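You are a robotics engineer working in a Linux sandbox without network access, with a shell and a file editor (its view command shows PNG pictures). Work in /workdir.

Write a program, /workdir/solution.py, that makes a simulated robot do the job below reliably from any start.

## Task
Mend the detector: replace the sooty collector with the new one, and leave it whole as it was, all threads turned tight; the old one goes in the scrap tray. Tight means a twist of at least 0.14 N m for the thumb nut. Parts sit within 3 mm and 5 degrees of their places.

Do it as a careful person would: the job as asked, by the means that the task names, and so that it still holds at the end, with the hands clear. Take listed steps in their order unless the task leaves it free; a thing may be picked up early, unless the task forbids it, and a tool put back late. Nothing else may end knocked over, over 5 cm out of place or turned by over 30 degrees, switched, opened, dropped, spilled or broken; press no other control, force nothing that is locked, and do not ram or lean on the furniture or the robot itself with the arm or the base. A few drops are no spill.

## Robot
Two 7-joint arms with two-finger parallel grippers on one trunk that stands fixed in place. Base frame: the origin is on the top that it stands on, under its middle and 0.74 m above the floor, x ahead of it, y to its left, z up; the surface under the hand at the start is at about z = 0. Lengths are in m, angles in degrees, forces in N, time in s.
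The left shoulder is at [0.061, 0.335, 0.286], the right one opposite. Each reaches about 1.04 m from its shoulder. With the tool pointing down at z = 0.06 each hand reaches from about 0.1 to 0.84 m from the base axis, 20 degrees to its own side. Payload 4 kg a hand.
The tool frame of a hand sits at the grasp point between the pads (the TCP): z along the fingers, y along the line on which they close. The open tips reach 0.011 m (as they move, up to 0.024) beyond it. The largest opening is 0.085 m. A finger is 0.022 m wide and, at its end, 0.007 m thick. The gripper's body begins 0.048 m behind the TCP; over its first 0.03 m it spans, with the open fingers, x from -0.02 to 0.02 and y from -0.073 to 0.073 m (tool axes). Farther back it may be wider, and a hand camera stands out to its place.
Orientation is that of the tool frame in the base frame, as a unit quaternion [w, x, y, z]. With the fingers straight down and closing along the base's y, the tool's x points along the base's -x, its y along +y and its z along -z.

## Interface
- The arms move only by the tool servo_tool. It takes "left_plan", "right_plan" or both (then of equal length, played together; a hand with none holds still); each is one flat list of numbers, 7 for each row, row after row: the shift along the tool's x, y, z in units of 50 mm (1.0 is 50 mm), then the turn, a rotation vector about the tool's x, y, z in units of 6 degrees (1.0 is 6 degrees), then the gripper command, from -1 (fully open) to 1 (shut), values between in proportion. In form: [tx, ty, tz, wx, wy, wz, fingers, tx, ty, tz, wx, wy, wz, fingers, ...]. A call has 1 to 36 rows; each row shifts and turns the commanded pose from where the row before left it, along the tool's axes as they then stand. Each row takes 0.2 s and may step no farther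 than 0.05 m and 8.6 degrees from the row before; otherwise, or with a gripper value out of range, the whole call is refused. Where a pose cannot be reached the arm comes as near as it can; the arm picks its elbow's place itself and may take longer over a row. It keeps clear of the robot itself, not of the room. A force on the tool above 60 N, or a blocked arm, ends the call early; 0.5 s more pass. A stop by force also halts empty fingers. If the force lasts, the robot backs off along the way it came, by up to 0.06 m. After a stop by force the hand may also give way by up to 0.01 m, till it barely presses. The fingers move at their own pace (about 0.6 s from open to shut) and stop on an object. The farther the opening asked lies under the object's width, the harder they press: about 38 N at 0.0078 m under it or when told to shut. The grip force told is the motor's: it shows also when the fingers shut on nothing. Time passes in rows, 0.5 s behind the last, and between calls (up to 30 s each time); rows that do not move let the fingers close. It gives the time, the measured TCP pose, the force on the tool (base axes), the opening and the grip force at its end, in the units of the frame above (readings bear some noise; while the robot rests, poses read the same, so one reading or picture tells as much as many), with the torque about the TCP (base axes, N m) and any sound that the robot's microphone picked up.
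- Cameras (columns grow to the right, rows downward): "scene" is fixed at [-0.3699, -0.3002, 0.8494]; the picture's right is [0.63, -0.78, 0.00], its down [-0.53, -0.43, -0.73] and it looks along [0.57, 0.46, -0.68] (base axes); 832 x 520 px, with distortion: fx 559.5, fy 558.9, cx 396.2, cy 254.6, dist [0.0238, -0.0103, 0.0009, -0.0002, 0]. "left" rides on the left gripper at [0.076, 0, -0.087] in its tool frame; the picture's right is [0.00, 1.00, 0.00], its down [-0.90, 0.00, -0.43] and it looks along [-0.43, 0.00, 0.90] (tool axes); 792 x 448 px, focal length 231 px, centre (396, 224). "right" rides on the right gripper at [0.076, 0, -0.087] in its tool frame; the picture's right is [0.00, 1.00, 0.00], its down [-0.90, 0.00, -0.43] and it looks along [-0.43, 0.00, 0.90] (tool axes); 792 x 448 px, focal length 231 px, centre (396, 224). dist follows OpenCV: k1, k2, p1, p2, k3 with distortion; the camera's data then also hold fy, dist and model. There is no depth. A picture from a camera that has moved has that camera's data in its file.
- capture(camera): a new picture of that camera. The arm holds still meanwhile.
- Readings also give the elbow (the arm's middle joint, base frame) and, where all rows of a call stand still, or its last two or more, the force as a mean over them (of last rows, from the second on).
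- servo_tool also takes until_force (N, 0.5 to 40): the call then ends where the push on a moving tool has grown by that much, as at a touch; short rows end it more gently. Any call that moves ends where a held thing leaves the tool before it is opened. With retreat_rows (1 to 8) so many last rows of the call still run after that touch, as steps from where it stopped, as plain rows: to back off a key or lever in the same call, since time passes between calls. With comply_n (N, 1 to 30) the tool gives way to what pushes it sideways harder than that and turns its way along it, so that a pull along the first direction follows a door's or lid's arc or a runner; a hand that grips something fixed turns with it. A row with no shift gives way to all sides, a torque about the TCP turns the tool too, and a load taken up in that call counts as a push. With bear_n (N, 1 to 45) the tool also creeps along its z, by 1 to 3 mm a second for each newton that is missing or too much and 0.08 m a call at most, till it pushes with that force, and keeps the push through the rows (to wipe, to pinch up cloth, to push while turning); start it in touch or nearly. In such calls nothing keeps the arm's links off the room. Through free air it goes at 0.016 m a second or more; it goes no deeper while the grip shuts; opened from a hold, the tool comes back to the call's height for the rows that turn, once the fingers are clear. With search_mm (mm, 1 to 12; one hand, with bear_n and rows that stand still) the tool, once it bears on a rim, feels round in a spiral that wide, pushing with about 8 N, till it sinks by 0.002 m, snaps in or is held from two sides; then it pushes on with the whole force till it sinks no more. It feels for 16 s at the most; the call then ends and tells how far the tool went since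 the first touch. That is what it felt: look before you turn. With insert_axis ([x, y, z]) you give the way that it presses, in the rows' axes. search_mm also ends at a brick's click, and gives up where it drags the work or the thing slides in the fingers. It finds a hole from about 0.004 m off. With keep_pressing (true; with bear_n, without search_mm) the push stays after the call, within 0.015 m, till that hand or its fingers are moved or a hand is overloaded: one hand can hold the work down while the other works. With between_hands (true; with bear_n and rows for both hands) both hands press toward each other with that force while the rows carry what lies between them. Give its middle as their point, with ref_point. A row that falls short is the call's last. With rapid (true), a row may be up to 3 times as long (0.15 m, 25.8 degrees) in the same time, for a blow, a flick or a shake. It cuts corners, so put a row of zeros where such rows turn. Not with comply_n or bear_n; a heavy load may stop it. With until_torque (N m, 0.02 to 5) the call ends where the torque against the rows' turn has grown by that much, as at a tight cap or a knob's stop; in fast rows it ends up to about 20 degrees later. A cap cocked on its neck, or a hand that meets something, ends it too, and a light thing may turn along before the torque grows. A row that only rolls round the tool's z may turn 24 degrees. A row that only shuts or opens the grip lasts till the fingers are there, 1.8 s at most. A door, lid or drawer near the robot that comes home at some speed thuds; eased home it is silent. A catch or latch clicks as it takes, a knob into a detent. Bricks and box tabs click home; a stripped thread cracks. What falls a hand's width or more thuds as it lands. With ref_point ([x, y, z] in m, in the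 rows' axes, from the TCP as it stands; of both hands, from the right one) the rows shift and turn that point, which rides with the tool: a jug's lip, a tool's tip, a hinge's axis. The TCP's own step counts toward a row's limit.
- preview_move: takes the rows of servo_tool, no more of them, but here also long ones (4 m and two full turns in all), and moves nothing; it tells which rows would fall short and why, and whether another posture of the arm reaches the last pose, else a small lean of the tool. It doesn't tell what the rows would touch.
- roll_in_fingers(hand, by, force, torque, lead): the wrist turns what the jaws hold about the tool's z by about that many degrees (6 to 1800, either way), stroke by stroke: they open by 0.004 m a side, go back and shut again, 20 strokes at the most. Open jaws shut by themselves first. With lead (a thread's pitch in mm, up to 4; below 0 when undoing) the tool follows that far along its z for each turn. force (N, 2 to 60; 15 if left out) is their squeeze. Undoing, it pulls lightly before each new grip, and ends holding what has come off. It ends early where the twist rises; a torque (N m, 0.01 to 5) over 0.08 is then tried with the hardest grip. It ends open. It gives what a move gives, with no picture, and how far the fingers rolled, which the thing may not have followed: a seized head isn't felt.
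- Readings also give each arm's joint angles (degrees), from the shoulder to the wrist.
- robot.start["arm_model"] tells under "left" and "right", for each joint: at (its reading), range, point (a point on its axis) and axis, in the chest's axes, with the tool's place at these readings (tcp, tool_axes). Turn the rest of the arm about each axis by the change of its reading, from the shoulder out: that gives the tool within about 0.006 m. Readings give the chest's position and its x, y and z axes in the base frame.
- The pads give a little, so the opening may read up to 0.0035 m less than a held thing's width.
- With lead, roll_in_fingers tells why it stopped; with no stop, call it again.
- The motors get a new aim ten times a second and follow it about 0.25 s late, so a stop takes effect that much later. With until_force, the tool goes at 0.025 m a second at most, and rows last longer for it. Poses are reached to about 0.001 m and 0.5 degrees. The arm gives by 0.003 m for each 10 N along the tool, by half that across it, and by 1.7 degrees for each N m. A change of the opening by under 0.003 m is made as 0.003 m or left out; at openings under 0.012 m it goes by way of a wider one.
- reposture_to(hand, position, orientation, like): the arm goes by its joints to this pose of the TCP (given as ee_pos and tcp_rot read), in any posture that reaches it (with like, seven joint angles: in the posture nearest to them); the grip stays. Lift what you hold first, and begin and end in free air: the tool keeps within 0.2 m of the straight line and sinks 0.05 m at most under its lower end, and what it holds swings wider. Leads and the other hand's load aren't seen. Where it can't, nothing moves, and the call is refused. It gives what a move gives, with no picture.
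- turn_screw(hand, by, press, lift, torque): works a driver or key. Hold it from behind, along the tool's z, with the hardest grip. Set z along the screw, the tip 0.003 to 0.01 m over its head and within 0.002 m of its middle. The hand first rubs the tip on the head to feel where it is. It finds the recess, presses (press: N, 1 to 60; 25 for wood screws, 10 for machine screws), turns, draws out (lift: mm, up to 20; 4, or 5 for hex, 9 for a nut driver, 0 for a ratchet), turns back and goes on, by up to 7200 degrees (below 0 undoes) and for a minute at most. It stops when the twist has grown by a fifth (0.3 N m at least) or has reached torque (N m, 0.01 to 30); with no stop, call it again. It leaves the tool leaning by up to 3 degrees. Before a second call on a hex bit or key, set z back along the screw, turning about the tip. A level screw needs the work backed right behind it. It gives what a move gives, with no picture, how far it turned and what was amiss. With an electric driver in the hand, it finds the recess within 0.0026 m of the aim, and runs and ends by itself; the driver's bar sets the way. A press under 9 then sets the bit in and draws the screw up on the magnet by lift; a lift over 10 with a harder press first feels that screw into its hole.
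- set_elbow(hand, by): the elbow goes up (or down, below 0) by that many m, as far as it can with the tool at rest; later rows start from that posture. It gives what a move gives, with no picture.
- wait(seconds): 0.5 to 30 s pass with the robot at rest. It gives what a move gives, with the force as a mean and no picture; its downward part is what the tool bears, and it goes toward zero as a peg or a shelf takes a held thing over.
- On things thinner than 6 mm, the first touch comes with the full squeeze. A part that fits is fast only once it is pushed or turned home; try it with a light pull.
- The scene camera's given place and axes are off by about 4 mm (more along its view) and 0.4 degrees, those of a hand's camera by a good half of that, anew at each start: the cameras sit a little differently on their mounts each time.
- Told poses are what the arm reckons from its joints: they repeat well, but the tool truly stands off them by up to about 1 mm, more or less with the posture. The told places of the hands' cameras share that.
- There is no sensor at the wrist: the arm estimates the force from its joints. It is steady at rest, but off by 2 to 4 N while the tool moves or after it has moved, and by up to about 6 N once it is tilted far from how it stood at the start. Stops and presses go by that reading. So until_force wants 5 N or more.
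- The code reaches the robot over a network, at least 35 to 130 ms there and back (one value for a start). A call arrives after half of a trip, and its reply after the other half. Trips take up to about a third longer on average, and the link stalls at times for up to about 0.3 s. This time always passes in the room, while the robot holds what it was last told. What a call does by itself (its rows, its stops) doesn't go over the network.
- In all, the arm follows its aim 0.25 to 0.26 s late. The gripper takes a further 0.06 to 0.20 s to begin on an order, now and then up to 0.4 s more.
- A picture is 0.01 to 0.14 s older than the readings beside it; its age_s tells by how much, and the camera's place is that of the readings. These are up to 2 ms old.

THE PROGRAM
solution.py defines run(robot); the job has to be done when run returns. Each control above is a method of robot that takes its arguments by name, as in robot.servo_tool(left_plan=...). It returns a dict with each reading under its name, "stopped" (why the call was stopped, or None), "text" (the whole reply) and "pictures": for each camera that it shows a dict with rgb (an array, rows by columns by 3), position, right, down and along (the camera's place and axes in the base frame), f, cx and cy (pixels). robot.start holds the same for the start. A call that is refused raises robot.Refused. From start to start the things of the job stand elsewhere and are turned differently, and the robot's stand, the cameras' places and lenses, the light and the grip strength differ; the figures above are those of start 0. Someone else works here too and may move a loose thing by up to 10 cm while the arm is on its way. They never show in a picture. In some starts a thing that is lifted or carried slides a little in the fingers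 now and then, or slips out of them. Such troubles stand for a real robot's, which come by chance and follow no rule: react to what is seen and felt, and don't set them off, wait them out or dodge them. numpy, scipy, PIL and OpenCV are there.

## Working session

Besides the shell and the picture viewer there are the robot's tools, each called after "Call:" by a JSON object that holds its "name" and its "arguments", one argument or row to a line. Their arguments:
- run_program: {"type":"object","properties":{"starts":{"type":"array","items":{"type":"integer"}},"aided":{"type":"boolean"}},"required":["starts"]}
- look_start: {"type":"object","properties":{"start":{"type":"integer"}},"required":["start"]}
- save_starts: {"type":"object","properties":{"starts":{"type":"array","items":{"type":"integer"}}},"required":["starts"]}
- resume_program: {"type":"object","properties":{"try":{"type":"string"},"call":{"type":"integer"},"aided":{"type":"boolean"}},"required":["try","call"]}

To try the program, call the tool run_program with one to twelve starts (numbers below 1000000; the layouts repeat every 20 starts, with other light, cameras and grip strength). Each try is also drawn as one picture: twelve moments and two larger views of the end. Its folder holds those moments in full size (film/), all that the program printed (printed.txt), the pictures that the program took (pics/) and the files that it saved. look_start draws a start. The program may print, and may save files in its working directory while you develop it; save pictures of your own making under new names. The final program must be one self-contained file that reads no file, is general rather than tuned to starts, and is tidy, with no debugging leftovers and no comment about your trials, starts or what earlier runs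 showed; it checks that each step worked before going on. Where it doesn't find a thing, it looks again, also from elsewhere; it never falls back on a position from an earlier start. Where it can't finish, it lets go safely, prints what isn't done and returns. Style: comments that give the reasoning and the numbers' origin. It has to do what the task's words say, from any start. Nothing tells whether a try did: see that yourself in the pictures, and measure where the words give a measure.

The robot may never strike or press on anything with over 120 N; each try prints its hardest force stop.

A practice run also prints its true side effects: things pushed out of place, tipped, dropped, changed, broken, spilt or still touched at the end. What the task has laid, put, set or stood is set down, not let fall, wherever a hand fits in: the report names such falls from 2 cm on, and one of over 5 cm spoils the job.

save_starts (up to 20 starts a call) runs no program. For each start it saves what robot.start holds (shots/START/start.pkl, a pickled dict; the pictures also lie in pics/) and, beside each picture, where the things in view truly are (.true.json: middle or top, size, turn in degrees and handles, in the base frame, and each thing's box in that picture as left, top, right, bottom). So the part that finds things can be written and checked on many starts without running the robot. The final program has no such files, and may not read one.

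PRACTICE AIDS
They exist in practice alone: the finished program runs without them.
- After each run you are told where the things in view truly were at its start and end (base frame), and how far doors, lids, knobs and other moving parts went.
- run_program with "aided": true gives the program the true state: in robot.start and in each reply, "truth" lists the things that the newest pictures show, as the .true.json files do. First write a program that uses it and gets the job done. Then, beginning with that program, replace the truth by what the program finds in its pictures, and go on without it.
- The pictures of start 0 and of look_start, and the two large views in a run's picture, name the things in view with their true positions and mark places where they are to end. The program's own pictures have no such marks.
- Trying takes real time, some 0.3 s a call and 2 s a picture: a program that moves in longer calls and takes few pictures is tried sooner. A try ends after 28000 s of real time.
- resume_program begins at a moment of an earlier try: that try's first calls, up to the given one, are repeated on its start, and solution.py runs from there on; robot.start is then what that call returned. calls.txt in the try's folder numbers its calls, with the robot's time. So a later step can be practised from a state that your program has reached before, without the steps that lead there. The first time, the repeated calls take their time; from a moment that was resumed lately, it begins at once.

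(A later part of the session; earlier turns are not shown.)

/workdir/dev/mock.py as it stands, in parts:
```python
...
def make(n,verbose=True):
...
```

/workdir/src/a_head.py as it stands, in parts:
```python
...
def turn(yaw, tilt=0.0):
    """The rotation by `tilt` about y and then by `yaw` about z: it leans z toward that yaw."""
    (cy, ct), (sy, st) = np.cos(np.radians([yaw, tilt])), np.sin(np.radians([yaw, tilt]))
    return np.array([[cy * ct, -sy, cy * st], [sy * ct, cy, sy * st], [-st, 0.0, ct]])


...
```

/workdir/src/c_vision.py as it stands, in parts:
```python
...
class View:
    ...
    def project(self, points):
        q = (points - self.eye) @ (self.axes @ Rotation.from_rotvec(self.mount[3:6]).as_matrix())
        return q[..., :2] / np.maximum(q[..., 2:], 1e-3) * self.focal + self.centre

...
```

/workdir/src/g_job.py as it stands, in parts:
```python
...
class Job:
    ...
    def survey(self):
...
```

```bash
cd /workdir; cat src/g_job.py
```

```text
# ------------------------------------------------------------------------------------------------
# The job.
# ------------------------------------------------------------------------------------------------

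SURVEY = np.array([0.18, 0.0, 0.33, 0.0, 0.0])   # sees the table between the arms, from over the leaflet
LOOKOUTS = ((0.2, 0.0), (0.2, 0.16), (0.2, -0.16), (0.08, 0.12), (0.08, -0.12), (0.34, -0.16), (0.34, 0.16))
DETOURS = ((0.06, 0), (0, 0.05), (0, -0.05), (0.13, 0), (0.2, 0))     # to get round the post or an arm's foot
HOVER = 0.05             # above a grasp: the tips clear the part, and the camera sees it from near
WEAK, STRONG = 0.22, 0.35     # scores of a single picture: clutter often has the first, seldom the second
SEEN = 0.33              # the score from near that is good enough to go by
THREAD = 2200.0          # degrees from tight to off: a good six turns
TIGHT = 0.3              # N m; twice the 0.14 asked for, as the wrist's estimate errs by up to 0.15
EASE = 150.0             # degrees by which one nut alone tips the plate; it is backed off so far till the other is on
NUT_GAP = NUT.width + 0.009     # the opening with which the fingers go back for another stroke


class Job:
    def __init__(self, robot):
        self.robot = robot
        # The arm that starts over the middle of the table does the work.
        self.side, self.idle = sorted(("left", "right"), key=lambda side: abs(robot.start[side + "_ee_pos"][1]))
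        self.hand = Hand(robot, self.side)
        self.bench = self.load = self.came_from = None

    # -- Getting about -----------------------------------------------------------------------------

    def clearance(self, *without):
        return Clearance(self.bench.patch, self.bench.heights((*without, self.load and self.load.part)))

    def route(self, goal, clearance, beyond):
        """Corners of a way to the goal: up, level (if need be with a bend) and down again, no
        higher than it takes to pass everything by 0.01. The arm must also reach the poses `beyond`."""
        hand, points = self.hand, hand_points(self.hand.opening)
        if self.load:
            # A load may slide down till its top is at the fingertips.
            points = np.vstack([points, self.load.points(slide=self.load.part.kind.reach)])
        middle = (hand.pose + goal) / 2
        detours = [[]] + [[middle + [x, y, 0, 0, 0]] for x, y in DETOURS]
        # Next to either end the way can't be roomier than that end is.
        ends = min(clearance.of(points, hand.pose), clearance.of(points, goal), 0.01)
        low, asked = max(hand.pose[2], goal[2]), 0
        heights = np.arange(low, max(low, SURVEY[2]) + 0.04, 0.02)
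        # High up only the robot itself is near, and of that it keeps clear by its own model as well.
        for z, margin in [(z, 0.01) for z in heights] + [(z, 0.002) for z in heights if z > 0.2]:
            for detour in detours:
                corners = [raised(pose, z) for pose in (hand.pose, *detour, goal)]
                level = [p for a, b in zip(corners, corners[1:]) for p in between(a, b, 0.012, 8.0)]
                if all(clearance.of(points, p) >= (margin if 1 < i < len(level) - 2 else min(ends, margin))
                       for i, p in enumerate(level)):
                    if hand.can_follow([*corners, goal, *beyond]):
                        return [*corners, goal]
                    asked += 1
                    overhead = [raised(p, SURVEY[2]) for p in corners]
                    if asked == 4 or (asked == 1 and not hand.can_follow([*overhead, goal, *beyond])):
                        return None
        return None

    def approach(self, options, lift, opening=None, without=(), suits=lambda pose: True):
        """Go to `lift` above the best of the options and return it; None if there is no way to any.
        Room counts as well: a margin of 0.015 adds 1 to an option's cost, one of 0.002 adds 7.5."""
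        hand = self.hand
        points = hand_points(opening or hand.opening)
        points = np.vstack([points, self.load.points()]) if self.load else points
        near, way = self.clearance(*without), self.clearance()
        ranked = []
        for option in sorted(options, key=lambda o: o.cost):
            pose = option.pose
            if len(ranked) < 300 and hand.may_reach(pose):
                margin = min(near.of(points, raised(pose, pose[2] + dz)) for dz in (0.002, lift))
                if margin and suits(pose):
                    strain = max(abs(hand.wrist_turn(pose)) - 110, 0) / 60 + abs(pose[3] - hand.pose[3]) / 400
                    ranked.append((option.cost + 0.015 / min(margin, 0.015) + strain, option))
        for _, option in sorted(ranked, key=lambda entry: entry[0])[:60]:
            pose = option.pose
            # A pose from which the hand couldn't rise again, as under the other arm, is a trap.
            corners = self.route(raised(pose, pose[2] + lift), way, [pose, raised(pose, max(pose[2], 0.18))])
            if corners:
                self.came_from = hand.pose
                hand.move(*corners)
                return option
        return self.approach(options, lift, opening, without, suits) if ranked and self.leave_corner() else None

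    def leave_corner(self):
        """Get out into the open: over the middle of the table or, if the hand can't rise where it is,
        back to where it came from. True if it moved; it does so only once between two goals."""
        hand, back, self.came_from = self.hand, self.came_from, None
        if back is None:
            return False
        goals = [raised(back, hand.pose[2])]
        if hand.can_follow([raised(hand.pose, SURVEY[2])]):
            goals = [np.array([*LOOKOUTS[0], 0.2, hand.pose[3] + turned, 0.0]) for turned in (0, -45, 45)]
        for goal in goals:
            corners = self.route(goal, self.clearance(), [])
            if corners:
                hand.move(*corners[:-1])
                return True
        return False

    def look_at(self, point, distance, count=1, part=None):
        """Pictures of a point from different sides, with the TCP at this distance or as near as there
        is room; if they are to show a part, from sides on which nothing is in the way."""
        poses, costs = [], []
        for farther, pitch, yaw in product((0, 0.03, 0.06, 0.1), (0, -15, 15, -30, 30), yaws(0, 30)):
            # The point is kept 0.025 to the camera's side of the fingers, so that they don't hide it.
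            poses.append(np.r_[point - turn(yaw, 180 + pitch) @ (0.025, 0, distance + farther), yaw, pitch])
            costs.append(20 * farther + abs(pitch) / 20)
        costs = np.add(costs, 6 * self.bench.concealed(part, poses) if part else 0)
        options, views = [Option(*entry) for entry in zip(costs, poses)], []
        while len(views) < count and self.approach(options, 0.0):
            options = [option for option in options if abs(wrap(option.pose[3] - self.hand.pose[3])) > 80]
            views.append(self.hand.look())
        return views

    # -- Finding things ----------------------------------------------------------------------------

    def fold_idle_arm(self):
        """Swing the idle arm to its side, with the upper arm leaning outward instead of over the table."""
        outward = 1 if self.idle == "left" else -1
        self.robot.reposture_to(hand=self.idle, position=[0.25, 0.68 * outward, 0.42], orientation=[0, 0, 1, 0],
                                like=[-105, 36, -90, 75, 37, 104, -155])

    def find_detector(self):
        """Look over the table for the blue plate; returns the picture."""
        hand, patch = self.hand, Patch((0.15, 0), 0.45, 0.003)
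        for shift in ((0, 0), (0.1, 0), (0, 0.1), (0, -0.1)):
            corners = [raised(hand.pose, max(hand.pose[2], SURVEY[2])), SURVEY + [*shift, 0, 0, 0]]
            if hand.can_follow(corners):
                hand.move(*corners)
                view = hand.look()
                # A whole plate scores about 0.6, as the nuts and the chimney cover the rest.
                blue = tinted(view, patch, PLATE.seat + PLATE.height, "brass", -1)
                score, centre, yaw = find_rectangle(blue, patch, PLATE_SIZE)
                if score > 0.45:
                    self.bench = Bench(centre, yaw)
                    return view
        raise Failure("could not find the detector")

    def find_tray(self, views):
        """Look for the red tray, first in the given pictures, then from other places."""
        patch = Patch((0.15, 0), 0.45, 0.003)
        for lookout in (None, *LOOKOUTS):
            for view in self.look_at(np.r_[lookout, 0], 0.28) if lookout else views:
                # Whole it scores over 0.9, half hidden by the fingers about 0.7.
                score, centre, yaw = find_rectangle(tinted(view, patch, TRAY_RIM, "red", 1), patch, TRAY_SIZE)
                if score > 0.62:
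                    self.bench.tray = (centre, yaw)
                    return
        raise Failure("could not find the scrap tray")

    def measure_detector(self):
        """Calibrate the camera on the detector and put its parts on the map; returns the pictures."""
        hand, bench, views = self.hand, self.bench, []
        for height in (0.16, 0.18):
            # Four yaws over 225 degrees, about the middle of the wrist's range.
            here = np.array([*bench.centre, height, hand.pose[3], 0.0])
            middle = here[3] - hand.wrist_turn(here)
            for turned in np.copysign(1, here[3] - middle) * np.array([140.0, 65.0, -10.0, -85.0]):
                if self.approach([Option(abs(d) / 20 + dz * 50, np.r_[here[:2], height + dz, middle + turned + d, 0])
                                  for d in (0, -20, 20, -40, 40) for dz in (0, 0.02, 0.04)], 0.0):
                    views.append(hand.look())
            if len(views) >= 3:
                (first, second, _), agree = calibrate(views, bench.centre, bench.yaw)
                if agree > 0.55:
                    bench.centre = (first + second) / 2
                    bench.yaw = float(np.degrees(np.arctan2(*(second - first)[::-1])))
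                    return views
        raise Failure("could not make out the nuts and the chimney")

    def survey(self):
        self.fold_idle_arm()
        top = self.find_detector()
        bench = self.bench
        kinds = {"first thumb nut": NUT, "second thumb nut": NUT, "clamp plate": PLATE, "chimney": CHIMNEY,
                 "insulator ring": RING, "sooty collector": SOOTY}
        bench.parts = [Part(kind, name, np.zeros(5)) for name, kind in kinds.items()]
        *self.nuts, self.plate, self.chimney, self.ring, self.old = bench.parts

        def draw_map():
            for part, point in zip(bench.parts, bench.studs + [bench.centre] * 4):
                self.seat(part, point)
            self.find_tray([top])
            bench.map_table(top)

        draw_map()
        views = self.measure_detector()
        draw_map()          # again, now with the camera's true mount
        self.new = Part(COLLECTOR, "new collector", np.array([*LOOKOUTS[0], 0.0, 0.0, 0.0]), seated=False)
        self.search(self.new, [top, *views])
        bench.parts.append(self.new)
        bench.map_table(top)

    def seat(self, part, point):
        part.place, part.seated = np.array([*point[:2], part.kind.seat, self.bench.yaw, 0.0]), True

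    def sight(self, part, views, spots):
        """Update a part's place from near pictures; False if it is on none of these spots."""
        if not views or not len(spots):
            return False
        kind, yaw = part.kind, part.place[3]
        (score, place), = locate(views, kind, spots)
        if score < SEEN:
            return False
        if place[4] % 180 == 0:
            place[3] = yaw + wrap(place[3] - yaw, 180) * (kind is PLATE)
        if place[4] == 0:
            fitted, agree = fit(views[-1:], kind, place)
            place = fitted if agree > 0.3 else place
        part.place = place
        return True

    def leads(self, part, views):
        """The (score, place) at which each of these pictures, taken alone, seems to show the part."""
        found = []
        for view in views:
            spots = self.bench.worth_matching(part, view)
            for score, place in locate([view], part.kind, spots, count=4) if len(spots) else []:
                # Clutter matches a lying part more easily than an upright one, and is densest on the detector.
                found.append((score - 0.03 * (place[4] != 0) - 0.06 * (part.kind.spot(place)[2] > TRAY_RIM), place))
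        return found

    def confirm(self, part, lead):
        """Look at a lead from two sides. Returns whether the part is there, and the pictures."""
        bench, kind = self.bench, part.kind
        part.place = lead
        views = self.look_at(part.spot, part.top - part.spot[2] + 0.06, 2, part)
        if not self.sight(part, views, bench.footings(part, part.spot, 0.025, 0.001)):
            return False, views
        for seat in bench.seats(part):
            if apart(seat, part.place) < 0.004 and abs(part.place[2] - kind.seat) < (0.008 if kind is NUT else 0.004):
                self.seat(part, seat)
        return True, views

    def search(self, part, views=()):
        """Find a part that isn't where it was. Strong leads are followed at once, weak ones after
        the whole table has been looked over."""
        bench, lookouts = self.bench, [part.place[:2], *LOOKOUTS]
        part.seated = False
        # What is lost over its seat has most likely dropped back onto it.
        leads = [(0.5, np.array([*seat, bench.height_under(part, seat), 0, 0])) for seat in bench.seats(part)
                 if not views and apart(seat, part.place) < 0.015]

        def worth(lead):
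            """A place loses credit each time that it is tried, till the part has been gripped."""
            return lead[0] - 0.12 * sum(apart(lead[1], place) < 0.015 for place in part.tried)

        for _ in range(len(lookouts) + 12):
            leads = sorted((lead for lead in leads + self.leads(part, views) if worth(lead) > WEAK), key=worth)
            if lookouts and not (leads and worth(leads[-1]) > STRONG):
                views = self.look_at(np.r_[lookouts.pop(0), 0], 0.22)
            elif leads:
                best = leads[-1][1]
                part.tried.append(best)
                leads = [lead for lead in leads if apart(lead[1], best) >= 0.015]
                found, views = self.confirm(part, best)
                if found:
                    return
            else:
                break
        raise Failure(f"could not find the {part.name}")

    # -- Taking and setting down -------------------------------------------------------------------

    def gap(self, kind, tilt=0.0):
        """The opening to come down with: 0.009 a side is ample for a part seen from near."""
        return (2 * kind.radius if tilt else kind.width) + 0.018

    def reach_for(self, part, choose):
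< truncated lines 269-355 >
...it stands, and let go."""
        hand, load = self.hand, self.load
        level = load.part.kind.spot(load.place(pose))[2]
        hand.feel(pose[2] - 0.015, step=0.004, over=pose)
        load.part.place = raised(load.released(hand.pose), level + load.part.kind.span(load.tilt)[0])
        self.back_off(load.part.kind)

    def park(self, pitch=0.0):
        """Set the load on a free piece of table from which it can be taken on."""
        hand, load, bench, kind = self.hand, self.load, self.bench, self.load.part.kind
        room, spots, options = bench.room(load.part), bench.patch.xy[::8, ::8].reshape(-1, 2), []
        length = PLATE_SIZE[0] - PLATE_SIZE[1] if kind is PLATE else kind.height * (load.tilt % 180 != 0)
        for yaw in yaws(0, 30):
            spine = np.outer((-0.5, 0, 0.5), length * heading(yaw)[:2])
            spare = bench.patch.lookup(room, spots[:, None] + spine).min(axis=1) - kind.radius - 0.005
            # Near the detector, but each mm of room around the part is worth 3 mm of way.
            costs = np.linalg.norm(spots - bench.centre, axis=1) - 3 * np.minimum(spare, 0.025)
            options += [Option(10 * cost, load.pose((*spot, 0.0), yaw))
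                        for cost, spot in zip(costs[spare > 0], spots[spare > 0]) if cost < 0.45]
        gap, clearance = self.gap(kind, load.tilt), self.clearance()
        points = hand_points(gap)

        def leads_on(pose):
            """Whether the next grasp, which turns it further or delivers it, has room there."""
            return any(hand.may_reach(o.pose) and clearance.of(points, raised(o.pose, o.pose[2] + 0.002)) >= 0.01
                       for o in grasps(kind, load.released(pose), pitch)
                       if (abs(o.tilt) < abs(load.tilt) if load.tilt else o.pose[4] == pitch))

        as_wanted = load.tilt == 0 and abs(load.pitch - pitch) < 1.5
        option = self.approach(options, kind.reach + 0.008, gap, suits=lambda pose: as_wanted or leads_on(pose))
        if not option:
            raise Failure(f"found no place to set down the {load.part.name}")
        self.set_down(option.pose)

    def carry(self, part, deliver=None, pitch=0.0):
        """Take a part and hand it to `deliver`, or else stand it on the table. If it gets lost it is
        searched for; if it can't be delivered the way it is held, it is set down and taken afresh."""
        for _ in range(12):
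            try:
                self.take(part, pitch)
                upright = self.load.tilt == 0
                if deliver and deliver():
                    return
                self.park(pitch)
                if upright and not deliver:
                    return
            except Lost:
                if self.load:
                    part.place, self.load = self.load.place(self.hand.pose), None
                self.search(part)
        raise Failure(f"could not keep hold of the {part.name}")

    # -- The scrap tray ----------------------------------------------------------------------------

    def tray_options(self, load):
        centre, yaw = self.bench.tray
        spots = [(x, y) for x in (-0.025, 0, 0.025) for y in (-0.012, 0, 0.012)]
        return [Option(20 * np.hypot(*spot), load.pose((*(centre + turn(yaw)[:2, :2] @ spot), TRAY_FLOOR), turned))
                for spot in spots for turned in yaws(0, 30)]

    def pitch_for_tray(self):
        """The least lean of the fingers on the old collector at which the arm can reach the tray."""
        clearance, points = self.clearance(), hand_points(self.gap(SOOTY))
        for pitch in sorted(LEANS, key=abs):
            foot = -hold(SOOTY, 0.0, pitch, 0.0)[0] @ turn(0, 180 + pitch)
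            poses = [option.pose for option in self.tray_options(Load(self.old, foot, 0.0, pitch))]
            if sum(self.hand.may_reach(p) and clearance.of(points, raised(p, p[2] + 0.01)) >= 0.007 for p in poses) >= 6:
                return pitch
        raise Failure("the scrap tray is out of reach")

    def set_in_tray(self):
        for _ in range(4):
            before = self.bench.tray[0]
            option = self.approach(self.tray_options(self.load), 0.07, self.gap(SOOTY))
            if not option:
                return False
            self.find_tray([self.hand.look()])
            if apart(self.bench.tray[0], before) < 0.01:
                self.set_down(option.pose)
                return True
        return False

    def scrapped(self):
        """Look whether the old collector is in the tray."""
        views = self.look_at(self.old.spot, 0.16, part=self.old)
        self.find_tray(views)
        if not self.sight(self.old, views, Patch(self.old.spot, 0.02, 0.001).spots(TRAY_FLOOR)):
            self.search(self.old)
        return self.bench.patch.lookup(self.bench.in_tray(), self.old.spot)

    def scrap(self):
        """See to it that the old collector is in the tray."""
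        for _ in range(4):
            if not self.old.seated and self.scrapped():
                return
            self.carry(self.old, self.set_in_tray, self.pitch_for_tray())
        raise Failure("the sooty collector does not stay in the tray")

    # -- Fitting -----------------------------------------------------------------------------------

    def load_stray(self, lowest):
        """How far the load shows from where it is taken to be in the fingers."""
        view = self.hand.look()
        return stray(view, self.load.part.kind, self.load.place(self.hand.pose), lowest)

    def fit_on(self, spot, turned):
        """Lower the load onto a spot of the detector, with the hand at one of these (cost, yaw).
        False if it won't go down or has slid in the fingers; the hand is then above it again."""
        hand, load, bench, kind = self.hand, self.load, self.bench, self.load.part.kind
        if not load.exact:
            return False
        entry = bench.height_under(load.part, spot)
        lift = kind.reach + 0.004
        option = self.approach([Option(cost, load.pose(raised(spot, entry + 0.004), yaw)) for cost, yaw in turned],
                               lift, self.gap(kind), [p for p in bench.parts if p.seated])
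        if not option:
            raise Failure(f"found no clear way to the detector with the {load.part.name}")
        pose = load.pose(spot, option.pose[3])
        for _ in range(3):
            if self.load_stray(kind.reach) > 0.0012:
                break
            # The joints stick by up to 1 mm, so the aim is corrected twice on the way down.
            for height in (0.004, 0.0):
                hand.move(raised(pose, option.pose[2] + height))
            # A chamfer that guides the part feels like a touch at first, but gives way to twice that.
            for force in (TOUCH + 1, 2 * TOUCH + 2):
                if hand.pose[2] - pose[2] > 0.0015:
                    hand.feel(pose[2] - 0.005, force, step=0.0025, over=pose)
            if hand.pose[2] - pose[2] > 0.0015:
                hand.play([hand.row()] * 2, bear_n=8, search_mm=4)
            # The hand may also have got down because the part was pushed up in the fingers.
            if abs(hand.pose[2] - pose[2]) < 0.0025 and apart(hand.pose, pose) < 0.003 and self.load_stray(0) < 0.002:
                return True
            hand.feel(option.pose[2] + lift, force=25, step=0.005)
            hand.move(raised(pose, option.pose[2] + lift))
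        return False

    def stack(self, part):
        """Put a part on the detector's axis, if it can be done turned the way it was."""

        def deliver():
            first = part.seat_yaw - self.load.yaw
            turned = [(3 * (abs(wrap(yaw - first)) > 1), yaw) for yaw in yaws(first, 180 if part.kind is PLATE else 15)]
            if not self.fit_on(np.r_[self.bench.centre, part.kind.seat], turned):
                return False
            self.back_off(part.kind)
            self.seat(part, self.bench.centre)
            return True

        self.carry(part, deliver)

    # -- The thumb nuts ----------------------------------------------------------------------------

    def nut_height(self, turned):
        """The TCP's height for the deepest hold on a nut that is so many degrees off tight."""
        return np.interp(turned, (0, THREAD), (NUT.seat, NUT_LOOSE)) + NUT.height - NUT.reach + TIPS

    def sweep(self, stud):
        """The widest turn, up to 188 degrees, that the hand can make on a stud: its pose on a tight
        nut at the end from which it tightens, and the angle."""
        hand, points = self.hand, hand_points(self.gap(NUT))
        clearance = self.clearance(*[p for p in self.bench.parts if p.seated])
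        pose = np.array([*stud[:2], self.nut_height(0), hand.pose[3], 0.0])
        step = STROKE / 2
        poses = [np.r_[pose[:3], pose[3] - hand.wrist_turn(pose) - step * i, 0] for i in range(-13, 14)]
        free = [hand.may_reach(p) and clearance.of(points, p) >= 0.004 for p in poses]
        for count in (16, 12, 8, 6, 4, 2):
            for first in sorted(range(len(poses) - count), key=lambda i: abs(i + count / 2 - 13)):
                start, end = poses[first], poses[first + count]
                way = [raised(hand.pose, 0.25), raised(start, 0.25), start, end, raised(end, 0.25)]
                if all(free[first:first + count + 1]) and hand.can_follow(way):
                    return start, step * count
        raise Failure("there is no room to turn a thumb nut")

    def unscrew(self, nut):
        """Turn a nut off its stud. A light pull before each new grip tells when it is free, so a
        loose nut is never let go; ends holding it."""
        hand = self.hand
        pose, angle = self.sweep(nut.place)
        pose[3] -= angle
        self.reach_for(nut, lambda _: [Option(0.0, pose)])
        for turned in np.arange(angle, 2 * THREAD, angle):
            hand.twist(-angle)
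            if hand.stopped:
                raise Failure(f"the {nut.name} would not turn: {hand.stopped}")
            # A nut that still holds may only make the arm give, by 0.003 for 10 N, without a stop.
            if not hand.feel(pose[2] + 0.006, force=8) and hand.pose[2] > pose[2] + 0.0035:
                self.load = Load(nut, max(pose[2] - NUT_LOOSE, TIPS) * UP, 0.0, 0.0)
                return
            pose[2] = self.nut_height(turned + angle)
            hand.wind_back(pose, NUT_GAP)
        raise Failure(f"the {nut.name} does not come off")

    def turn_nut(self, pose, angle, degrees):
        """Turn the nut between the fingers by so much, in strokes within a sweep, whatever it takes."""
        count = int(np.ceil(abs(degrees) / angle))
        for _ in range(count):
            self.hand.wind_back(pose - [0, 0, 0, angle * (degrees < 0), 0], NUT_GAP)
            self.hand.twist(degrees / count)

    def tighten(self, nut, pose, angle, ease=0.0):
        """Run the nut between the fingers down till it is tight, and then `ease` degrees back.
        Returns whether it is seen down on the plate."""
        hand, turned, firm = self.hand, 0.0, 0
        # Side loads feign a rise of the twist in one stroke of eight, so it has to come early in three running.
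        while firm < 3 and turned < 1.5 * THREAD:
            if turned:
                hand.wind_back(pose, NUT_GAP)
            stroke = hand.twist(angle, until_torque=TIGHT)
            turned += max(stroke, 5)
            firm = firm + 1 if hand.stopped and stroke < 70 else 0
        # One more turn leaves no doubt: the pads slip on the knurl well before the thread would suffer.
        self.turn_nut(pose, angle, 360)
        self.turn_nut(pose, angle, -ease)
        hand.wind_back(pose, NUT_GAP)
        down = stray(hand.look(), NUT, nut.place, 0.002) < 0.0022      # off its thread it would stray by 0.004
        self.back_off(NUT)
        return down

    def screw_on(self, nut, stud, ease=0.0):
        def deliver():
            pose, angle = self.sweep(stud)
            if not self.fit_on(np.r_[stud, NUT_LOOSE], [(0, pose[3])]):
                return False
            self.load = None
            self.seat(nut, stud)
            if not self.tighten(nut, pose, angle, ease):
                raise Lost      # it has missed its thread or jammed on it, so it has to come off again
            return True

        self.carry(nut, deliver)

    def retighten(self, nut):
        pose, angle = self.sweep(nut.place)
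        self.reach_for(nut, lambda _: [Option(0.0, pose)])
        if not self.tighten(nut, pose, angle):
            raise Failure(f"the {nut.name} does not come down on the plate")

    # -- From start to end -------------------------------------------------------------------------

    def steps(self):
        return [
            ("finding the parts", self.survey),
            ("taking off the first nut", lambda: self.carry(self.nuts[0])),
            ("taking off the second nut", lambda: self.carry(self.nuts[1])),
            ("taking off the clamp plate", lambda: self.carry(self.plate)),
            ("taking off the chimney", lambda: self.carry(self.chimney)),
            ("taking off the insulator ring", lambda: self.carry(self.ring)),
            ("scrapping the sooty collector", self.scrap),
            ("fitting the new collector", lambda: self.stack(self.new)),
            ("fitting the insulator ring", lambda: self.stack(self.ring)),
            ("fitting the chimney", lambda: self.stack(self.chimney)),
            ("fitting the clamp plate", lambda: self.stack(self.plate)),
            ("screwing on the first nut", lambda: self.screw_on(self.nuts[0], self.bench.studs[0], EASE)),
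            ("screwing on the second nut", lambda: self.screw_on(self.nuts[1], self.bench.studs[1])),
            ("tightening the first nut", lambda: self.retighten(self.nuts[0])),
            ("checking the scrap tray", self.scrap),
        ]

    def withdraw(self):
        """Set down whatever is still in the fingers, on free table or else right below, and rise clear."""
        hand = self.hand
        for put_down in (self.park, lambda: self.set_down(raised(hand.pose, 0.02))):
            if self.load:
                with suppress(Failure, Lost, self.robot.Refused):
                    put_down()
                self.load = self.load if hand.holding else None
        with suppress(Failure, self.robot.Refused):
            hand.set_opening(min(hand.opening + 0.018, 0.085))
            hand.feel(max(hand.pose[2], 0.25), force=20, step=0.02)


def run(robot):
    job = Job(robot)
    steps = job.steps()
    for number, (name, step) in enumerate(steps):
        try:
            step()
        except (Failure, Lost, robot.Refused) as reason:
            print(f"Stopped while {name}: {str(reason) or 'a part went missing'}.")
            print("Not done:", "; ".join(later for later, _ in steps[number:]) + ".")
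            break
    else:
        print("The collector is replaced, both nuts are tight and the old collector is in the tray.")
    job.withdraw()
```

```bash
cd /workdir; sed -n 262,360p src/g_job.py; cat dev/shim.py dev/drop.py
```

```text
    # -- Taking and setting down -------------------------------------------------------------------

    def gap(self, kind, tilt=0.0):
        """The opening to come down with: 0.009 a side is ample for a part seen from near."""
        return (2 * kind.radius if tilt else kind.width) + 0.018

    def reach_for(self, part, choose):
        """Bring the open fingers down around a part in one of the ways that `choose` gives for its
        place. Returns that option and whether the part was measured well."""
        hand, bench, kind, settled = self.hand, self.bench, part.kind, False
        for _ in range(6):
            planned = part.place
            hand.set_opening(self.gap(kind, planned[4]))
            stack = [p for p in bench.parts if p.seated and apart(part.place, bench.centre) < 0.06 and part.top > 0.07]
            options = choose(planned)
            if not part.seated:
                concealed = bench.concealed(part, [raised(o.pose, o.pose[2] + HOVER) for o in options])
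                options = [o._replace(cost=o.cost + 3 * share) for o, share in zip(options, concealed)]
            option = self.approach(options, HOVER, without=(part, *stack))
            if not option:
                raise Failure(f"found no clear way to the {part.name}")
            above, pose = hand.look(), option.pose
            moved = [p for p in bench.parts if p is not part and bench.misses(p, above)]
            if moved:
                self.search(moved[0])
                continue
            if not (part.seated or settled) and bench.concealed(part, [hand.pose])[0] < 0.7:
                if not self.sight(part, [above], Patch(part.spot, 0.025, 0.001).spots(part.spot[2])):
                    raise Lost
                turned = wrap(part.place[3] - planned[3])
                if part.place[4] != planned[4] or abs(turned) > 45:
                    # One picture may mistake how it lies; two from different sides settle it.
                    settled = self.confirm(part, part.place)[0]
                    continue
                if apart(part.place, planned) > 0.006 or abs(turned) > 12:
                    continue
                pose = np.r_[part.place[:3] + turn(turned) @ (pose - planned)[:3], pose[3] + turned, pose[4]]
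            hand.move(raised(pose, pose[2] + HOVER - 0.012))
            # The tips may graze the table 0.002 early; anything higher is in the way.
            hand.feel(pose[2], force=10, step=0.005, over=pose)
            if hand.pose[2] < pose[2] + 0.003:
                if part.seated or part.place[4]:
                    return option._replace(pose=pose), False
                # A second look, as it may have been moved meanwhile; the two give its height too.
                beside = hand.look()
                if not vanished(beside, kind, part.place):
                    place, agree = fit([above, beside], kind, part.place)
                    exact = agree > 0.35 and apart(place, part.place) < 0.003 and abs(place[2]) < 0.006
                    part.place = place if exact else part.place
                    return option._replace(pose=pose), exact
            hand.move(raised(pose, pose[2] + HOVER))
        raise Failure(f"could not get the fingers around the {part.name}")

    def grip(self, part, option, measured):
        hand, kind, place = self.hand, part.kind, part.place
        hand.set_opening(None)
        widths = [2 * radius for radius, _, _ in kind.sections] if place[4] else [kind.width]
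        if not min(widths) - 0.0025 < hand.opening < max(widths) + 0.0025:
            self.back_off(kind)
            raise Lost
        hand.read(self.robot.wait(seconds=0.5))
        if part.seated:
            part.seat_yaw = place[3] = option.pose[3]
        foot = orientation(hand.pose).T @ (place[:3] - hand.pose[:3])
        foot[1] = 0.0       # the jaws centre it
        if place[4]:
            tilt = np.copysign(place[4], option.tilt or 90 - abs(wrap(place[3] - hand.pose[3])))
            self.load = Load(part, foot, 0.0, hand.pose[4] - tilt, option.tilt)
        else:
            squarely = not option.pose[4] and abs(foot[0]) < 0.004
            self.load = Load(part, foot, place[3] - option.pose[3], hand.pose[4], 0.0, measured and squarely)
        hand.holding = True

    def back_off(self, kind):
        self.hand.set_opening(max(self.hand.opening, kind.width) + 0.018)
        self.load = None
        self.hand.move(raised(self.hand.pose, self.hand.pose[2] + HOVER))

    def take(self, part, pitch):
        """Grip a part and draw it straight up till it is clear, even should it slide in the fingers."""
        hand, kind = self.hand, part.kind
        if kind is NUT and part.seated:
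            self.unscrew(part)
        else:
            self.grip(part, *self.reach_for(part, lambda place: grasps(kind, place, pitch)))
        foot = self.load.place(hand.pose)[2]
        rise = max(self.bench.height_under(part, part.spot) - foot, 0) + kind.reach + 0.005
        if hand.feel(hand.pose[2] + rise, force=20, step=0.005):
            self.back_off(kind)
            raise Lost
        part.seated, part.tried = False, []

    def set_down(self, pose):
        """Lower the load from above a pose till it stands, and let go."""
        hand, load = self.hand, self.load
        level = load.part.kind.spot(load.place(pose))[2]
        hand.feel(pose[2] - 0.015, step=0.004, over=pose)
        load.part.place = raised(load.released(hand.pose), level + load.part.kind.span(load.tilt)[0])
        self.back_off(load.part.kind)


# ---- development shim ----
import time as _time, traceback as _tb, pickle as _pk
_LOG=open('log.txt','w'); _STATE={}
def _fmt(x):
    if isinstance(x,Option): return f'O({x.cost:.1f} {_fmt(x.pose)} t{x.tilt:.0f})'
    if isinstance(x,Part): return x.name
    if isinstance(x,Kind): return f'K{x.width}'
    if isinstance(x,np.ndarray):
        if x.size>8: return f'arr{x.shape}'
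        return '['+' '.join(f'{v:.4f}' if i<3 and abs(v)<1 else f'{v:.1f}' for i,v in enumerate(x.ravel()))+']'
    if isinstance(x,float): return f'{x:.3f}'
    if isinstance(x,View): return 'V'
    if isinstance(x,(list,tuple)):
        return f'list{len(x)}' if len(x)>5 else '('+' '.join(_fmt(v) for v in x)+')'
    if callable(x): return 'f'
    return str(x)[:90]
def _log(*a): _LOG.write(f"{_STATE.get('n',0)} t={_STATE.get('t',0):.0f} "+'  '*_STATE.get('d',0)+' '.join(_fmt(x) for x in a)+'\n'); _LOG.flush()
def _truth(name=None):
    out=[]
    for t in _STATE.get('truth',[]):
        if t['name'] in('leaflet',) or 'centre' not in t: continue
        if name is None or t['name'].split()[-1] in name and (not name.endswith('collector') or t['name']==name): out.append(f"{t['name'][:5]}{t['centre']}y{t.get('yaw')}t{t.get('tilt')}")
    return ' '.join(out)
def _wrap(owner,name,before=False,after=None,args=True):
    f=globals()[name] if owner is None else getattr(owner,name)
    def g(*a,**k):
        shown=(a if owner is None else a[1:]) if args else ()
        if before: _log('>',name,*shown)
        _STATE['d']=_STATE.get('d',0)+before; c=_time.process_time()
        try: o=f(*a,**k)
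        except (Lost,Failure) as e:
            _STATE['d']-=before; _log('!',name,type(e).__name__,str(e)); raise
        _STATE['d']-=before; c=_time.process_time()-c
        if not before or o is not None or after: _log('<' if before else '=',name,*(() if before else shown),'->',o,*(after(*a) if after else ()),f'cpu{c:.0f}' if c>3 and not before else '')
        return o
    if owner is None: globals()[name]=g
    else: setattr(owner,name,g)
_T=lambda name:'\n          T '+_truth(name) if _STATE.get('truth') else ''
class _S(str): pass
_fmt0=_fmt
def _fmt(x): return x if isinstance(x,_S) else _fmt0(x)
for _n in('confirm','search','carry','take','park','unscrew','tighten','fit_on','scrapped','withdraw','sweep'): _wrap(Job,_n,True)
_wrap(Job,'approach',args=False)
_wrap(Job,'leads',args=False)
_wrap(Job,'pitch_for_tray')
_wrap(Job,'find_tray',args=False,after=lambda s,*a:(s.bench.tray,))
_wrap(Job,'sight',args=False,after=lambda s,p,*a:(p,p.place,_S(_T(p.name))))
_wrap(Job,'reach_for',args=False,after=lambda s,p,*a:(p,p.place))
_wrap(Job,'grip',args=False,after=lambda s,p,*a:(s.hand.opening*1000,s.load.foot,s.load.pitch,s.load.tilt,s.load.exact))
_wrap(Job,'set_down',after=lambda s,*a:(s.hand.pose,))
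_wrap(Job,'load_stray',after=lambda s,*a:(s.load.place(s.hand.pose),_S(_T(s.load.part.name))))
_stray=stray
def stray(*a):
    o=_stray(*a); _log('stray mm',float(o*1000),a[1],a[3]); return o
for _n in('locate','fit','calibrate'): _wrap(None,_n,args=False)
_wrap(Hand,'feel',after=lambda s,*a:(s.pose[2]*1000,))
_wrap(Hand,'twist',after=lambda s,*a:(s.stopped or '',s.opening*1000,_STATE.get('moment')))
_steps=Job.steps
def _steps2(self):
    def mk(name,step):
        def g():
            _STATE['d']=0; _log('STEP',name); _LOG.write('          T '+_truth()+'\n'); step()
        return g
    return [(n,mk(n,s)) for n,s in _steps(self)]
Job.steps=_steps2
_LOOKS=[]
_look=Hand.look
def _look2(self,*a,**k):
    v=_look(self,*a,**k); _LOOKS.append(dict(told=v.told,mount=v.mount,colour=v.table_colour,truth=_STATE.get('truth'),pose=self.pose.copy(),opening=self.opening,n=_STATE['n'])); return v
Hand.look=_look2
class _Robot:
    def __init__(s,r): s._r=r; s.start=r.start; s.Refused=r.Refused
    def __getattr__(s,k):
        f=getattr(s._r,k)
        def g(**kw):
            _STATE['n']=_STATE.get('n',0)+1
            try: o=f(**kw)
            except s.Refused as e: _log('   refused',k,str(e)); raise
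            if 'time_s' in o: _STATE['t']=o['time_s']
            if o.get('truth'): _STATE['truth']=o['truth']
            for d in('left','right'):
                if d+'_plan' in kw and d+'_moment' in o: _STATE['moment']=o[d+'_moment']
            extra=[l[:200] for l in o['text'].split('\n') if l and not l.startswith(('left_','right_','chest','time')) and 'joints allow' not in l]
            if k=='preview_move':
                if 'fall short' in o['text']: _log('   preview',o['text'][:90].replace('\n',' '),o['text'][90:180].replace('\n',' '))
            elif k!='capture' and extra and not (len(extra)==1 and ('the force on the tool changed' in extra[0])): _LOG.write(f"{_STATE['n']}    reply {extra}\n")
            return o
        return g
_run=run
def run(robot):
    try: _run(_Robot(robot))
    except Exception: _LOG.write(_tb.format_exc()); print(_tb.format_exc()[-700:])
    _LOG.write('END T '+_truth()+'\n'); _LOG.close(); _pk.dump(_LOOKS,open('looks.pkl','wb'))


# ---- drop test ----
_RNG=np.random.default_rng(int(_time.time()*1000)%100000)
def _drop_test(job,part,count):
    left=[count]
    def deliver():
        if job.load.tilt or (not job.load.exact and left[0]<count): return False
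        _log('RECOVERED',part,_S(_T(part.name)))
        if not left[0]:
            job.park(); return True
        left[0]-=1; hand=job.hand
        for _ in range(20):
            a=heading(_RNG.uniform(0,360)); p=np.r_[job.bench.centre,0]+a*_RNG.uniform(0.04,0.10)
            if p[0]<0.06 and job.side=='right' or p[0]>0.08 and job.side=='left': continue
            if job.approach([Option(0,job.load.pose(raised(p,0.115),y)) for y in yaws(0,30)],0.0) and job.clearance().of(hand_points(0.05),hand.pose+np.r_[a*0.04,0,0])>=0.004: break
        hand.holding=False; hand.fingers=1-2*(hand.opening+0.006)/0.085
        hand.play(hand.rows_through([hand.pose+np.r_[a*0.02*k,0,0] for k in (1,2)]))
        hand.set_opening(None); _log('DROPPED',part,hand.pose)
        raise Lost
    try: job.carry(part,deliver)
    except Failure as e:
        _log('DROPFAIL',str(e),_S(_T(part.name))); print('DROPFAIL',part.name,e); job.withdraw()
        if part in job.bench.parts and 'find' in str(e): job.bench.parts.remove(part)
def _drop_steps(self):
    L=[('survey',self.survey)]
    for name,count in _PLAN:
        get=lambda name=name:self.nuts[int(name[-1])] if name.startswith('nut') else getattr(self,name)
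        if count:
            L+=[(f'drop {name}',lambda get=get:_drop_test(self,get(),1) if get() in self.bench.parts else None)]*count
        else: L.append((f'off {name}',lambda get=get:self.carry(get())))
    return L
_steps=_drop_steps
```

```bash
cd /workdir; cat dev/mock.py; cat dev/lg.sh; cat dev/vis.py; ls; ls tries | tail -20
```

```text
# planning-only mock: real survey pictures, ideal sensing afterwards
import sys,pickle,glob,time,traceback; sys.path.insert(0,'/workdir/dev')
from util import *
import importlib.util
src=''.join(open(f).read() for f in sorted(glob.glob('/workdir/src/[a-g]_*.py')))
open('/tmp/sol_mock.py','w').write(src)
spec=importlib.util.spec_from_file_location('sol_mock','/tmp/sol_mock.py'); S=importlib.util.module_from_spec(spec); sys.modules['sol_mock']=S; spec.loader.exec_module(S)
from scipy.spatial.transform import Rotation as Rot
class Arm:
    def __init__(s,m,chest):
        s.at=np.radians(m['at']); s.P=np.array(m['point'])+chest; s.A=np.array(m['axis']); s.A/=np.linalg.norm(s.A,axis=1)[:,None]
        s.t=np.array(m['tcp'])+chest; s.R=Rot.from_matrix(np.array(m['tool_axes']).T).as_matrix(); s.lim=np.radians(m['range']); s.q=s.at.copy()
    def fk(s,q):
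        R=np.eye(3); t=np.zeros(3); P=[];A=[]
        for i in range(7):
            P.append(R@s.P[i]+t); A.append(R@s.A[i])
            r=Rot.from_rotvec(s.A[i]*(q[i]-s.at[i])).as_matrix(); t=R@(s.P[i]-r@s.P[i])+t; R=R@r
        return R@s.t+t,R@s.R,np.array(P),np.array(A)
    def ik(s,q,p,R):
        q=q.copy(); q[2]*=0.7; free=[0,1,3,4,5,6]
        for it in range(25):
            t,r,P,A=s.fk(q); e=np.r_[p-t,0.3*Rot.from_matrix(R@r.T).as_rotvec()]
            if np.linalg.norm(e)<3e-4: break
            J=np.vstack([np.cross(A,t-P).T,0.3*A.T])[:,free]
            dq=J.T@np.linalg.solve(J@J.T+1e-5*np.eye(6),e); dq*=min(1,0.3/max(abs(dq).max(),1e-9))
            q[free]+=dq; q=np.clip(q,s.lim[:,0],s.lim[:,1])
        return q,np.linalg.norm(e)<2e-3
class Robot:
    class Refused(Exception): pass
    def __init__(s,n,P):
        s.start=pickle.load(open(f'/workdir/shots/{n}/start.pkl','rb')); s.P=P; s.k=0; s.st={k:v for k,v in s.start.items()}
        s.arm={d:Arm(s.start['arm_model'][d],np.array(s.start['chest position'])) for d in('left','right')}
        s.pose={d:(np.array(s.start[d+'_ee_pos']),Rot.from_quat(np.roll(s.start[d+'_tcp_rot'],-1)).as_matrix()) for d in('left','right')}
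        s.width=0.02; s.previews=0; s.bad=0; s.rows=0
    def _run(s,kw,commit):
        d='left' if 'left_plan' in kw else 'right'; rows=np.array(kw[d+'_plan']).reshape(-1,7); p,R=s.pose[d]; q=s.arm[d].q; ok=True
        if len(rows)>36: raise s.Refused('rows')
        for r in rows:
            if commit:
                assert np.linalg.norm(r[:3])<=1.0001,r
                assert np.linalg.norm(r[3:6])<=8.6/6 or (np.abs(r[[0,1,2,3,4]]).max()<1e-9 and abs(r[5])<=4.0001),r
            p=p+R@r[:3]*0.05; R=R@Rot.from_rotvec(r[3:6]*6,degrees=True).as_matrix()
            if np.abs(r[:6]).max()>0: q,good=s.arm[d].ik(q,p,R); ok&=good
            if not ok and not commit: s.why=(p.round(3).tolist(),np.degrees(q).round().tolist()); break
        if commit:
            s.rows+=len(rows)+2.5
            if not ok: print('   !! fell short',p.round(3),np.degrees(q).round())
            s.pose[d]=(p,R); s.arm[d].q=q
            s.st.update({d+'_ee_pos':list(p),d+'_tcp_rot':list(np.roll(Rot.from_matrix(R).as_quat(),1)),d+'_joint angles':list(np.degrees(q)),d+'_opening':s.width if rows[-1,6]==1 else (1-rows[-1,6])*0.0425})
        return ok
    def servo_tool(s,**kw): s._run(kw,True); return dict(s.st,stopped=None,text='')
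    def reposture_to(s,**kw): return dict(s.st,stopped=None,text='')
    def wait(s,seconds): return dict(s.st,stopped=None,text='')
    def preview_move(s,**kw):
        ok=s._run(kw,False); s.previews+=1; s.bad+=not ok; (print('      pv',s.why) if V and not ok else None); return {'text':'ok' if ok else 'would fall short'}
    def capture(s,camera):
        p=s.P[s.k] if s.k<len(s.P) else s.P[0]; s.k+=1; return {'pictures':{camera:p}}
def survey_pics(n):
    for run in sorted(glob.glob(f'/workdir/runs/*_start{n}'),reverse=True):
        k=int(os.path.basename(run)[:3])
        if k>=18 and k not in (25,26,27):
            P=pics(os.path.basename(run))
            if len(P)>=5: return P[:5]
        if k==16: P=pics(os.path.basename(run)); return [P[0]]+P[-4:]
def make(n,verbose=True):
    P=survey_pics(n)
    if P is None: return None,None
    r=Robot(n,P); job=S.Job(r)
    def sight(part,views,spots):
        if part.name=='new collector' and not part.seated and not job.load and not hasattr(job,'done'):
            if S.apart(part.place,NEW[n])>0.015: print('   wrong lead',part.place.round(3)); return False
            part.place=np.array([*NEW[n],0,0,0.]); job.done=1
        return True
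    job.sight=sight
    return r,job
def play(n,verbose=True,alter=None):
    r,job=make(n)
    if job is None: return
    saved=S.fit,S.vanished; t0=time.time()
    ap=job.approach
    def approach(*a,**k):
        p=ap(*a,**k)
        if verbose: print('     ->',None if p is None else (round(p.cost,1),p.pose.round(3).tolist(),p.tilt))
        return p
    job.approach=approach
    try:
        for i,(name,step) in enumerate(job.steps()):
            if verbose: print('  ',name)
            if alter: alter(i,job)
            step()
            if i==0:
                S.fit=lambda views,kind,place,**k:(np.array(place),1.0); S.vanished=lambda *a:False
                job.find_tray=lambda view=None:None
                patch_after_survey(r,job)
        print(n,'OK',f'sim {r.rows*0.2:.0f}s previews {r.previews} bad {r.bad} cpu {time.time()-t0:.0f}',job.parked)
    except S.Failure as e: print(n,'FAIL',name,e)
    finally: S.fit,S.vanished=saved
    return job
def patch_after_survey(r,job):
    g=job.grip; job.parked=[]
    def grip(part,*a): r.width=part.kind.width; return g(part,*a)
    job.grip=grip
    sd=job.set_down
    def set_down(pose):
        part=job.load.part; sd(pose); job.parked.append((part.name[:7],*part.place[:2].round(2).tolist())+((int(part.place[4]),) if part.place[4] else ()))
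    job.set_down=set_down
    sw=job.sweep
    def sweep(p):
        o=sw(p); print('     sweep',o[0].round(3),o[1]) if V else None; r.width=0.0216; return o
    job.sweep=sweep
    feel=job.hand.feel
    def f(z,force=6,step=0.003,over=None):
        if job.load and z<job.hand.pose[2] and over is not None: feel(over[2],force,step,over); return True
        return feel(z,force,step,over)
    job.hand.feel=f
    def tighten(nut,pose,span,ease=0): job.hand.twist(span); job.hand.wind_back(pose,0.03); job.back_off(S.NUT); return True
    job.tighten=tighten
    job.load_stray=lambda low:0.0
V=False
def picture(job,out):
    b=job.bench; h=np.maximum(b.known_heights(),b.unknown)
    im=np.dstack([np.clip(h*2000,0,255),b.bare*120,np.clip(b.unknown*900,0,255)]).astype(np.uint8)
    return cv2.flip(cv2.transpose(im),-1)[60:420]
if __name__=='__main__':
    V='-v' in sys.argv; ims=[]
    for n in [int(a) for a in sys.argv[1:] if a!='-v'] or range(20):
        job=play(n,V)
        if job: im=picture(job,None).copy(); cv2.putText(im,str(n),(5,20),0,0.7,(255,255,255),2); ims.append(im)
    grid(ims,min(4,len(ims)))
#!/bin/bash
# lg.sh run from-pattern [n]
sed -n "/$2/,\$p" /workdir/runs/$1/log.txt | grep -v "= locate -> list\|> take\|twist -\|feel 0.1.. -> True 1[12]\|> sweep\|preview\|reply.*torque grew" | sed 's/stopped in row \([0-9]*\).*pose is n/STOP/' | cut -c1-${W:-165} | head -${3:-60}
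import sys,importlib.util,glob; sys.path.insert(0,'/workdir/dev')
from data import *
def module(pat='[a-c]'):
    src=''.join(open(f).read() for f in sorted(glob.glob(f'/workdir/src/{pat}_*.py'))); fn=f'/tmp/sol_{os.getpid()}.py'; open(fn,'w').write(src)
    spec=importlib.util.spec_from_file_location('solv',fn); S=importlib.util.module_from_spec(spec); sys.modules['solv']=S; spec.loader.exec_module(S); return S
S=module()
KIND={'thumb nut':S.NUT,'detector chimney':S.CHIMNEY,'insulator ring':S.RING,'new collector':S.COLLECTOR,'sooty collector':S.SOOTY}
def view(s): return S.View(load(s['file']),s['pose'][:3],np.r_[s['mount'],0,0][:8],s['colour'])
def draw(v,kind,place,size=200):
    pts,tan,bore=S.outline(kind,place,v.eye); uv=v.project(pts+place[:3]); c=(uv.max(0)+uv.min(0))/2; w=int(max(uv.max(0)-uv.min(0))*1.4)+4
    im=np.clip(v.rgb*130,0,255).astype(np.uint8)[:,:,::-1].copy(); k=size/w
    M=np.array([[k,0,size/2-k*c[0]],[0,k,size/2-k*c[1]]]); out=cv2.warpAffine(im,M,(size,size),flags=cv2.INTER_CUBIC)
    for p,b in zip(uv@M[:,:2].T+M[:,2],bore): cv2.circle(out,tuple(int(round(x)) for x in p),1,(0,255,0) if b else (0,0,255),-1)
    return out
def cases(pattern,maxd=0.3,zmax=0.04):
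    for s in looks(pattern):
        v=None
        for t in s['truth'] or []:
            if t['name'] in KIND and 'centre' in t and t['centre'][2]<zmax:
                c=np.array(t['centre']); d=np.linalg.norm(c-s['told'])
                if d>maxd: continue
                v=v or view(s); u,w=v.project(c)
                if 60<u<730 and 30<w<235: yield s,v,t,d
__pycache__
build.sh
dev
pics
runs
shots
solution.py
src
src_old
start0ls: cannot access 'tries': No such file or directory
```

```bash
cd /workdir; cat dev/util.py | head -40; cat > /tmp/p1.py <<'E'
import sys; sys.path.insert(0,'/workdir/dev')
import mock; from mock import *
for n in range(20):
    r,job=make(n)
    if job is None: continue
    keep={}
    md=job.measure_detector
    def f(): keep['v']=md(); return keep['v']
    job.measure_detector=f
    job.search=lambda *a:None
    job.survey(); b=job.bench
    out=[]
    for side in (1,-1):
        pts=np.array([[*(b.centre+S.turn(b.yaw)[:2,:2]@(a,side*o)),0.016] for a in(-0.03,0.03) for o in (0.038,0.043,0.048)])
        sc=[]
        for v in keep['v']:
            uv=np.float32(v.project(pts[None])); sc.append(cv2.remap(v.yellow,uv[...,0],uv[...,1],cv2.INTER_LINEAR).mean())
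        out.append(np.round(sc,1).tolist())
    print(n,b.centre.round(3),round(b.yaw),out,flush=True)
E
python /tmp/p1.py
```

```text
import glob,json,os,re,cv2,numpy as np
def load(f):
    d=json.load(open(f[:-4]+'.json')); d['rgb']=cv2.imread(f)[:,:,::-1].copy(); d['file']=f; return d
def pics(run,hand=True):
    fs=sorted(glob.glob(f'/workdir/runs/{run}/pics/*.png'),key=lambda f:int(os.path.basename(f).split('_')[0]))
    return [load(f) for f in fs if 'scene' not in f and not os.path.basename(f).startswith('000')]
DET={s:(0.138,0.135) for s in range(20)}
DET.update({1:(0.038,0.135),15:(0.038,0.135),5:(0.138,0.085),13:(0.138,0.085),10:(0.138,0.185),16:(0.138,0.185),19:(0.062,-0.135)})
NEW=dict(enumerate([(.115,.047),(.115,.117),(.182,-.018),(.258,-.018),(.281,.146),(.056,-.145),(.091,-.031),(.017,.235),(.231,.239),(.145,.011),(.045,-.105),(.271,.095),(.066,.241),(.084,.199),(.174,.26),(.162,.089),(.158,-.009),(.261,.187),(.087,.068),(.148,.03)]))
LEAF={0:(0.392,0.1,-102),1:(0.309,0.256,-93),2:(0.337,0.163,-86),3:(0.377,0.252,-93),4:(0.441,0.111,-96),5:(0.456,0.03,-100),6:(0.304,0.086,-86),7:(0.372,0.019,-84),8:(0.442,0.056,-105),9:(0.45,0.164,-81),10:(0.42,0.073,-87),11:(0.455,0.137,-94),12:(0.464,0.118,-101),13:(0.446,0.186,-84),14:(0.343,0.192,-91),15:(0.346,0.171,-107),16:(0.359,0.214,-101),17:(0.456,0.194,-104),18:(0.426,0.1,-84),19:(-0.239,-0.089,93)}
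def grid(ims,cols,out='/tmp/a.png'):
    ims=list(ims)
    while len(ims)%cols: ims.append(ims[0]*0)
    cv2.imwrite(out,np.vstack([np.hstack(ims[i:i+cols]) for i in range(0,len(ims),cols)]))
0 [0.138 0.135] 90 [[0.0, 0.0, 0.0, 0.0], [0.20000000298023224, 0.0, 1.0, 1.0]]
1 [0.038 0.135] 90 [[0.0, 0.0, 0.0, 0.0], [0.20000000298023224, 0.0, 1.0, 1.0]]
2 [0.138 0.135] 90 [[0.0, 0.0, 0.0, 0.0], [0.0, 0.0, 1.0, 1.0]]
3 [0.138 0.135] 90 [[0.0, 0.0, 0.0, 0.0], [0.0, 0.0, 1.0, 1.0]]
4 [0.138 0.136] 90 [[0.0, 0.0, 0.0, 0.0], [0.0, 0.0, 1.0, 1.0]]
5 [0.138 0.085] 90 [[0.0, 0.0, 0.0, 0.0], [0.0, 0.0, 1.0, 1.0]]
6 [0.139 0.135] 90 [[0.0, 0.0, 0.0, 0.0], [0.0, 0.0, 1.0, 1.0]]
7 [0.138 0.135] 90 [[0.0, 0.0, 0.0, 0.0], [0.0, 0.0, 1.0, 1.0]]
8 [0.138 0.135] 90 [[0.0, 0.0, 0.0, 0.0], [0.0, 0.0, 1.0, 1.0]]
9 [0.137 0.135] 90 [[0.0, 0.0, 0.0, 0.0], [0.10000000149011612, 0.0, 1.0, 1.0]]
10 [0.138 0.185] 90 [[0.0, 0.0, 0.0, 0.0], [0.0, 0.0, 1.0, 1.0]]
11 [0.138 0.135] 90 [[0.0, 0.0, 0.0, 0.0], [0.0, 0.0, 1.0, 1.0]]
12 [0.138 0.135] 90 [[0.0, 0.0, 0.0, 0.0], [0.0, 0.0, 1.0, 1.0]]
13 [0.138 0.085] 90 [[0.0, 0.0, 0.0, 0.0], [0.0, 0.0, 1.0, 1.0]]
14 [0.138 0.135] 90 [[0.0, 0.0, 0.0, 0.0], [0.0, 0.0, 1.0, 1.0]]
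15 [0.038 0.135] 90 [[0.0, 0.0, 0.0, 0.0], [0.0, 0.0, 1.0, 1.0]]
18 [0.135 0.133] 90 [[0.0, 0.0, 0.0, 0.0], [0.0, 0.8999999761581421, 1.0, 0.699999988079071]]
19 [ 0.062 -0.135] 90 [[1.0, 1.0, 1.0, 0.0], [0.20000000298023224, 0.0, 0.0, 0.0]]
```

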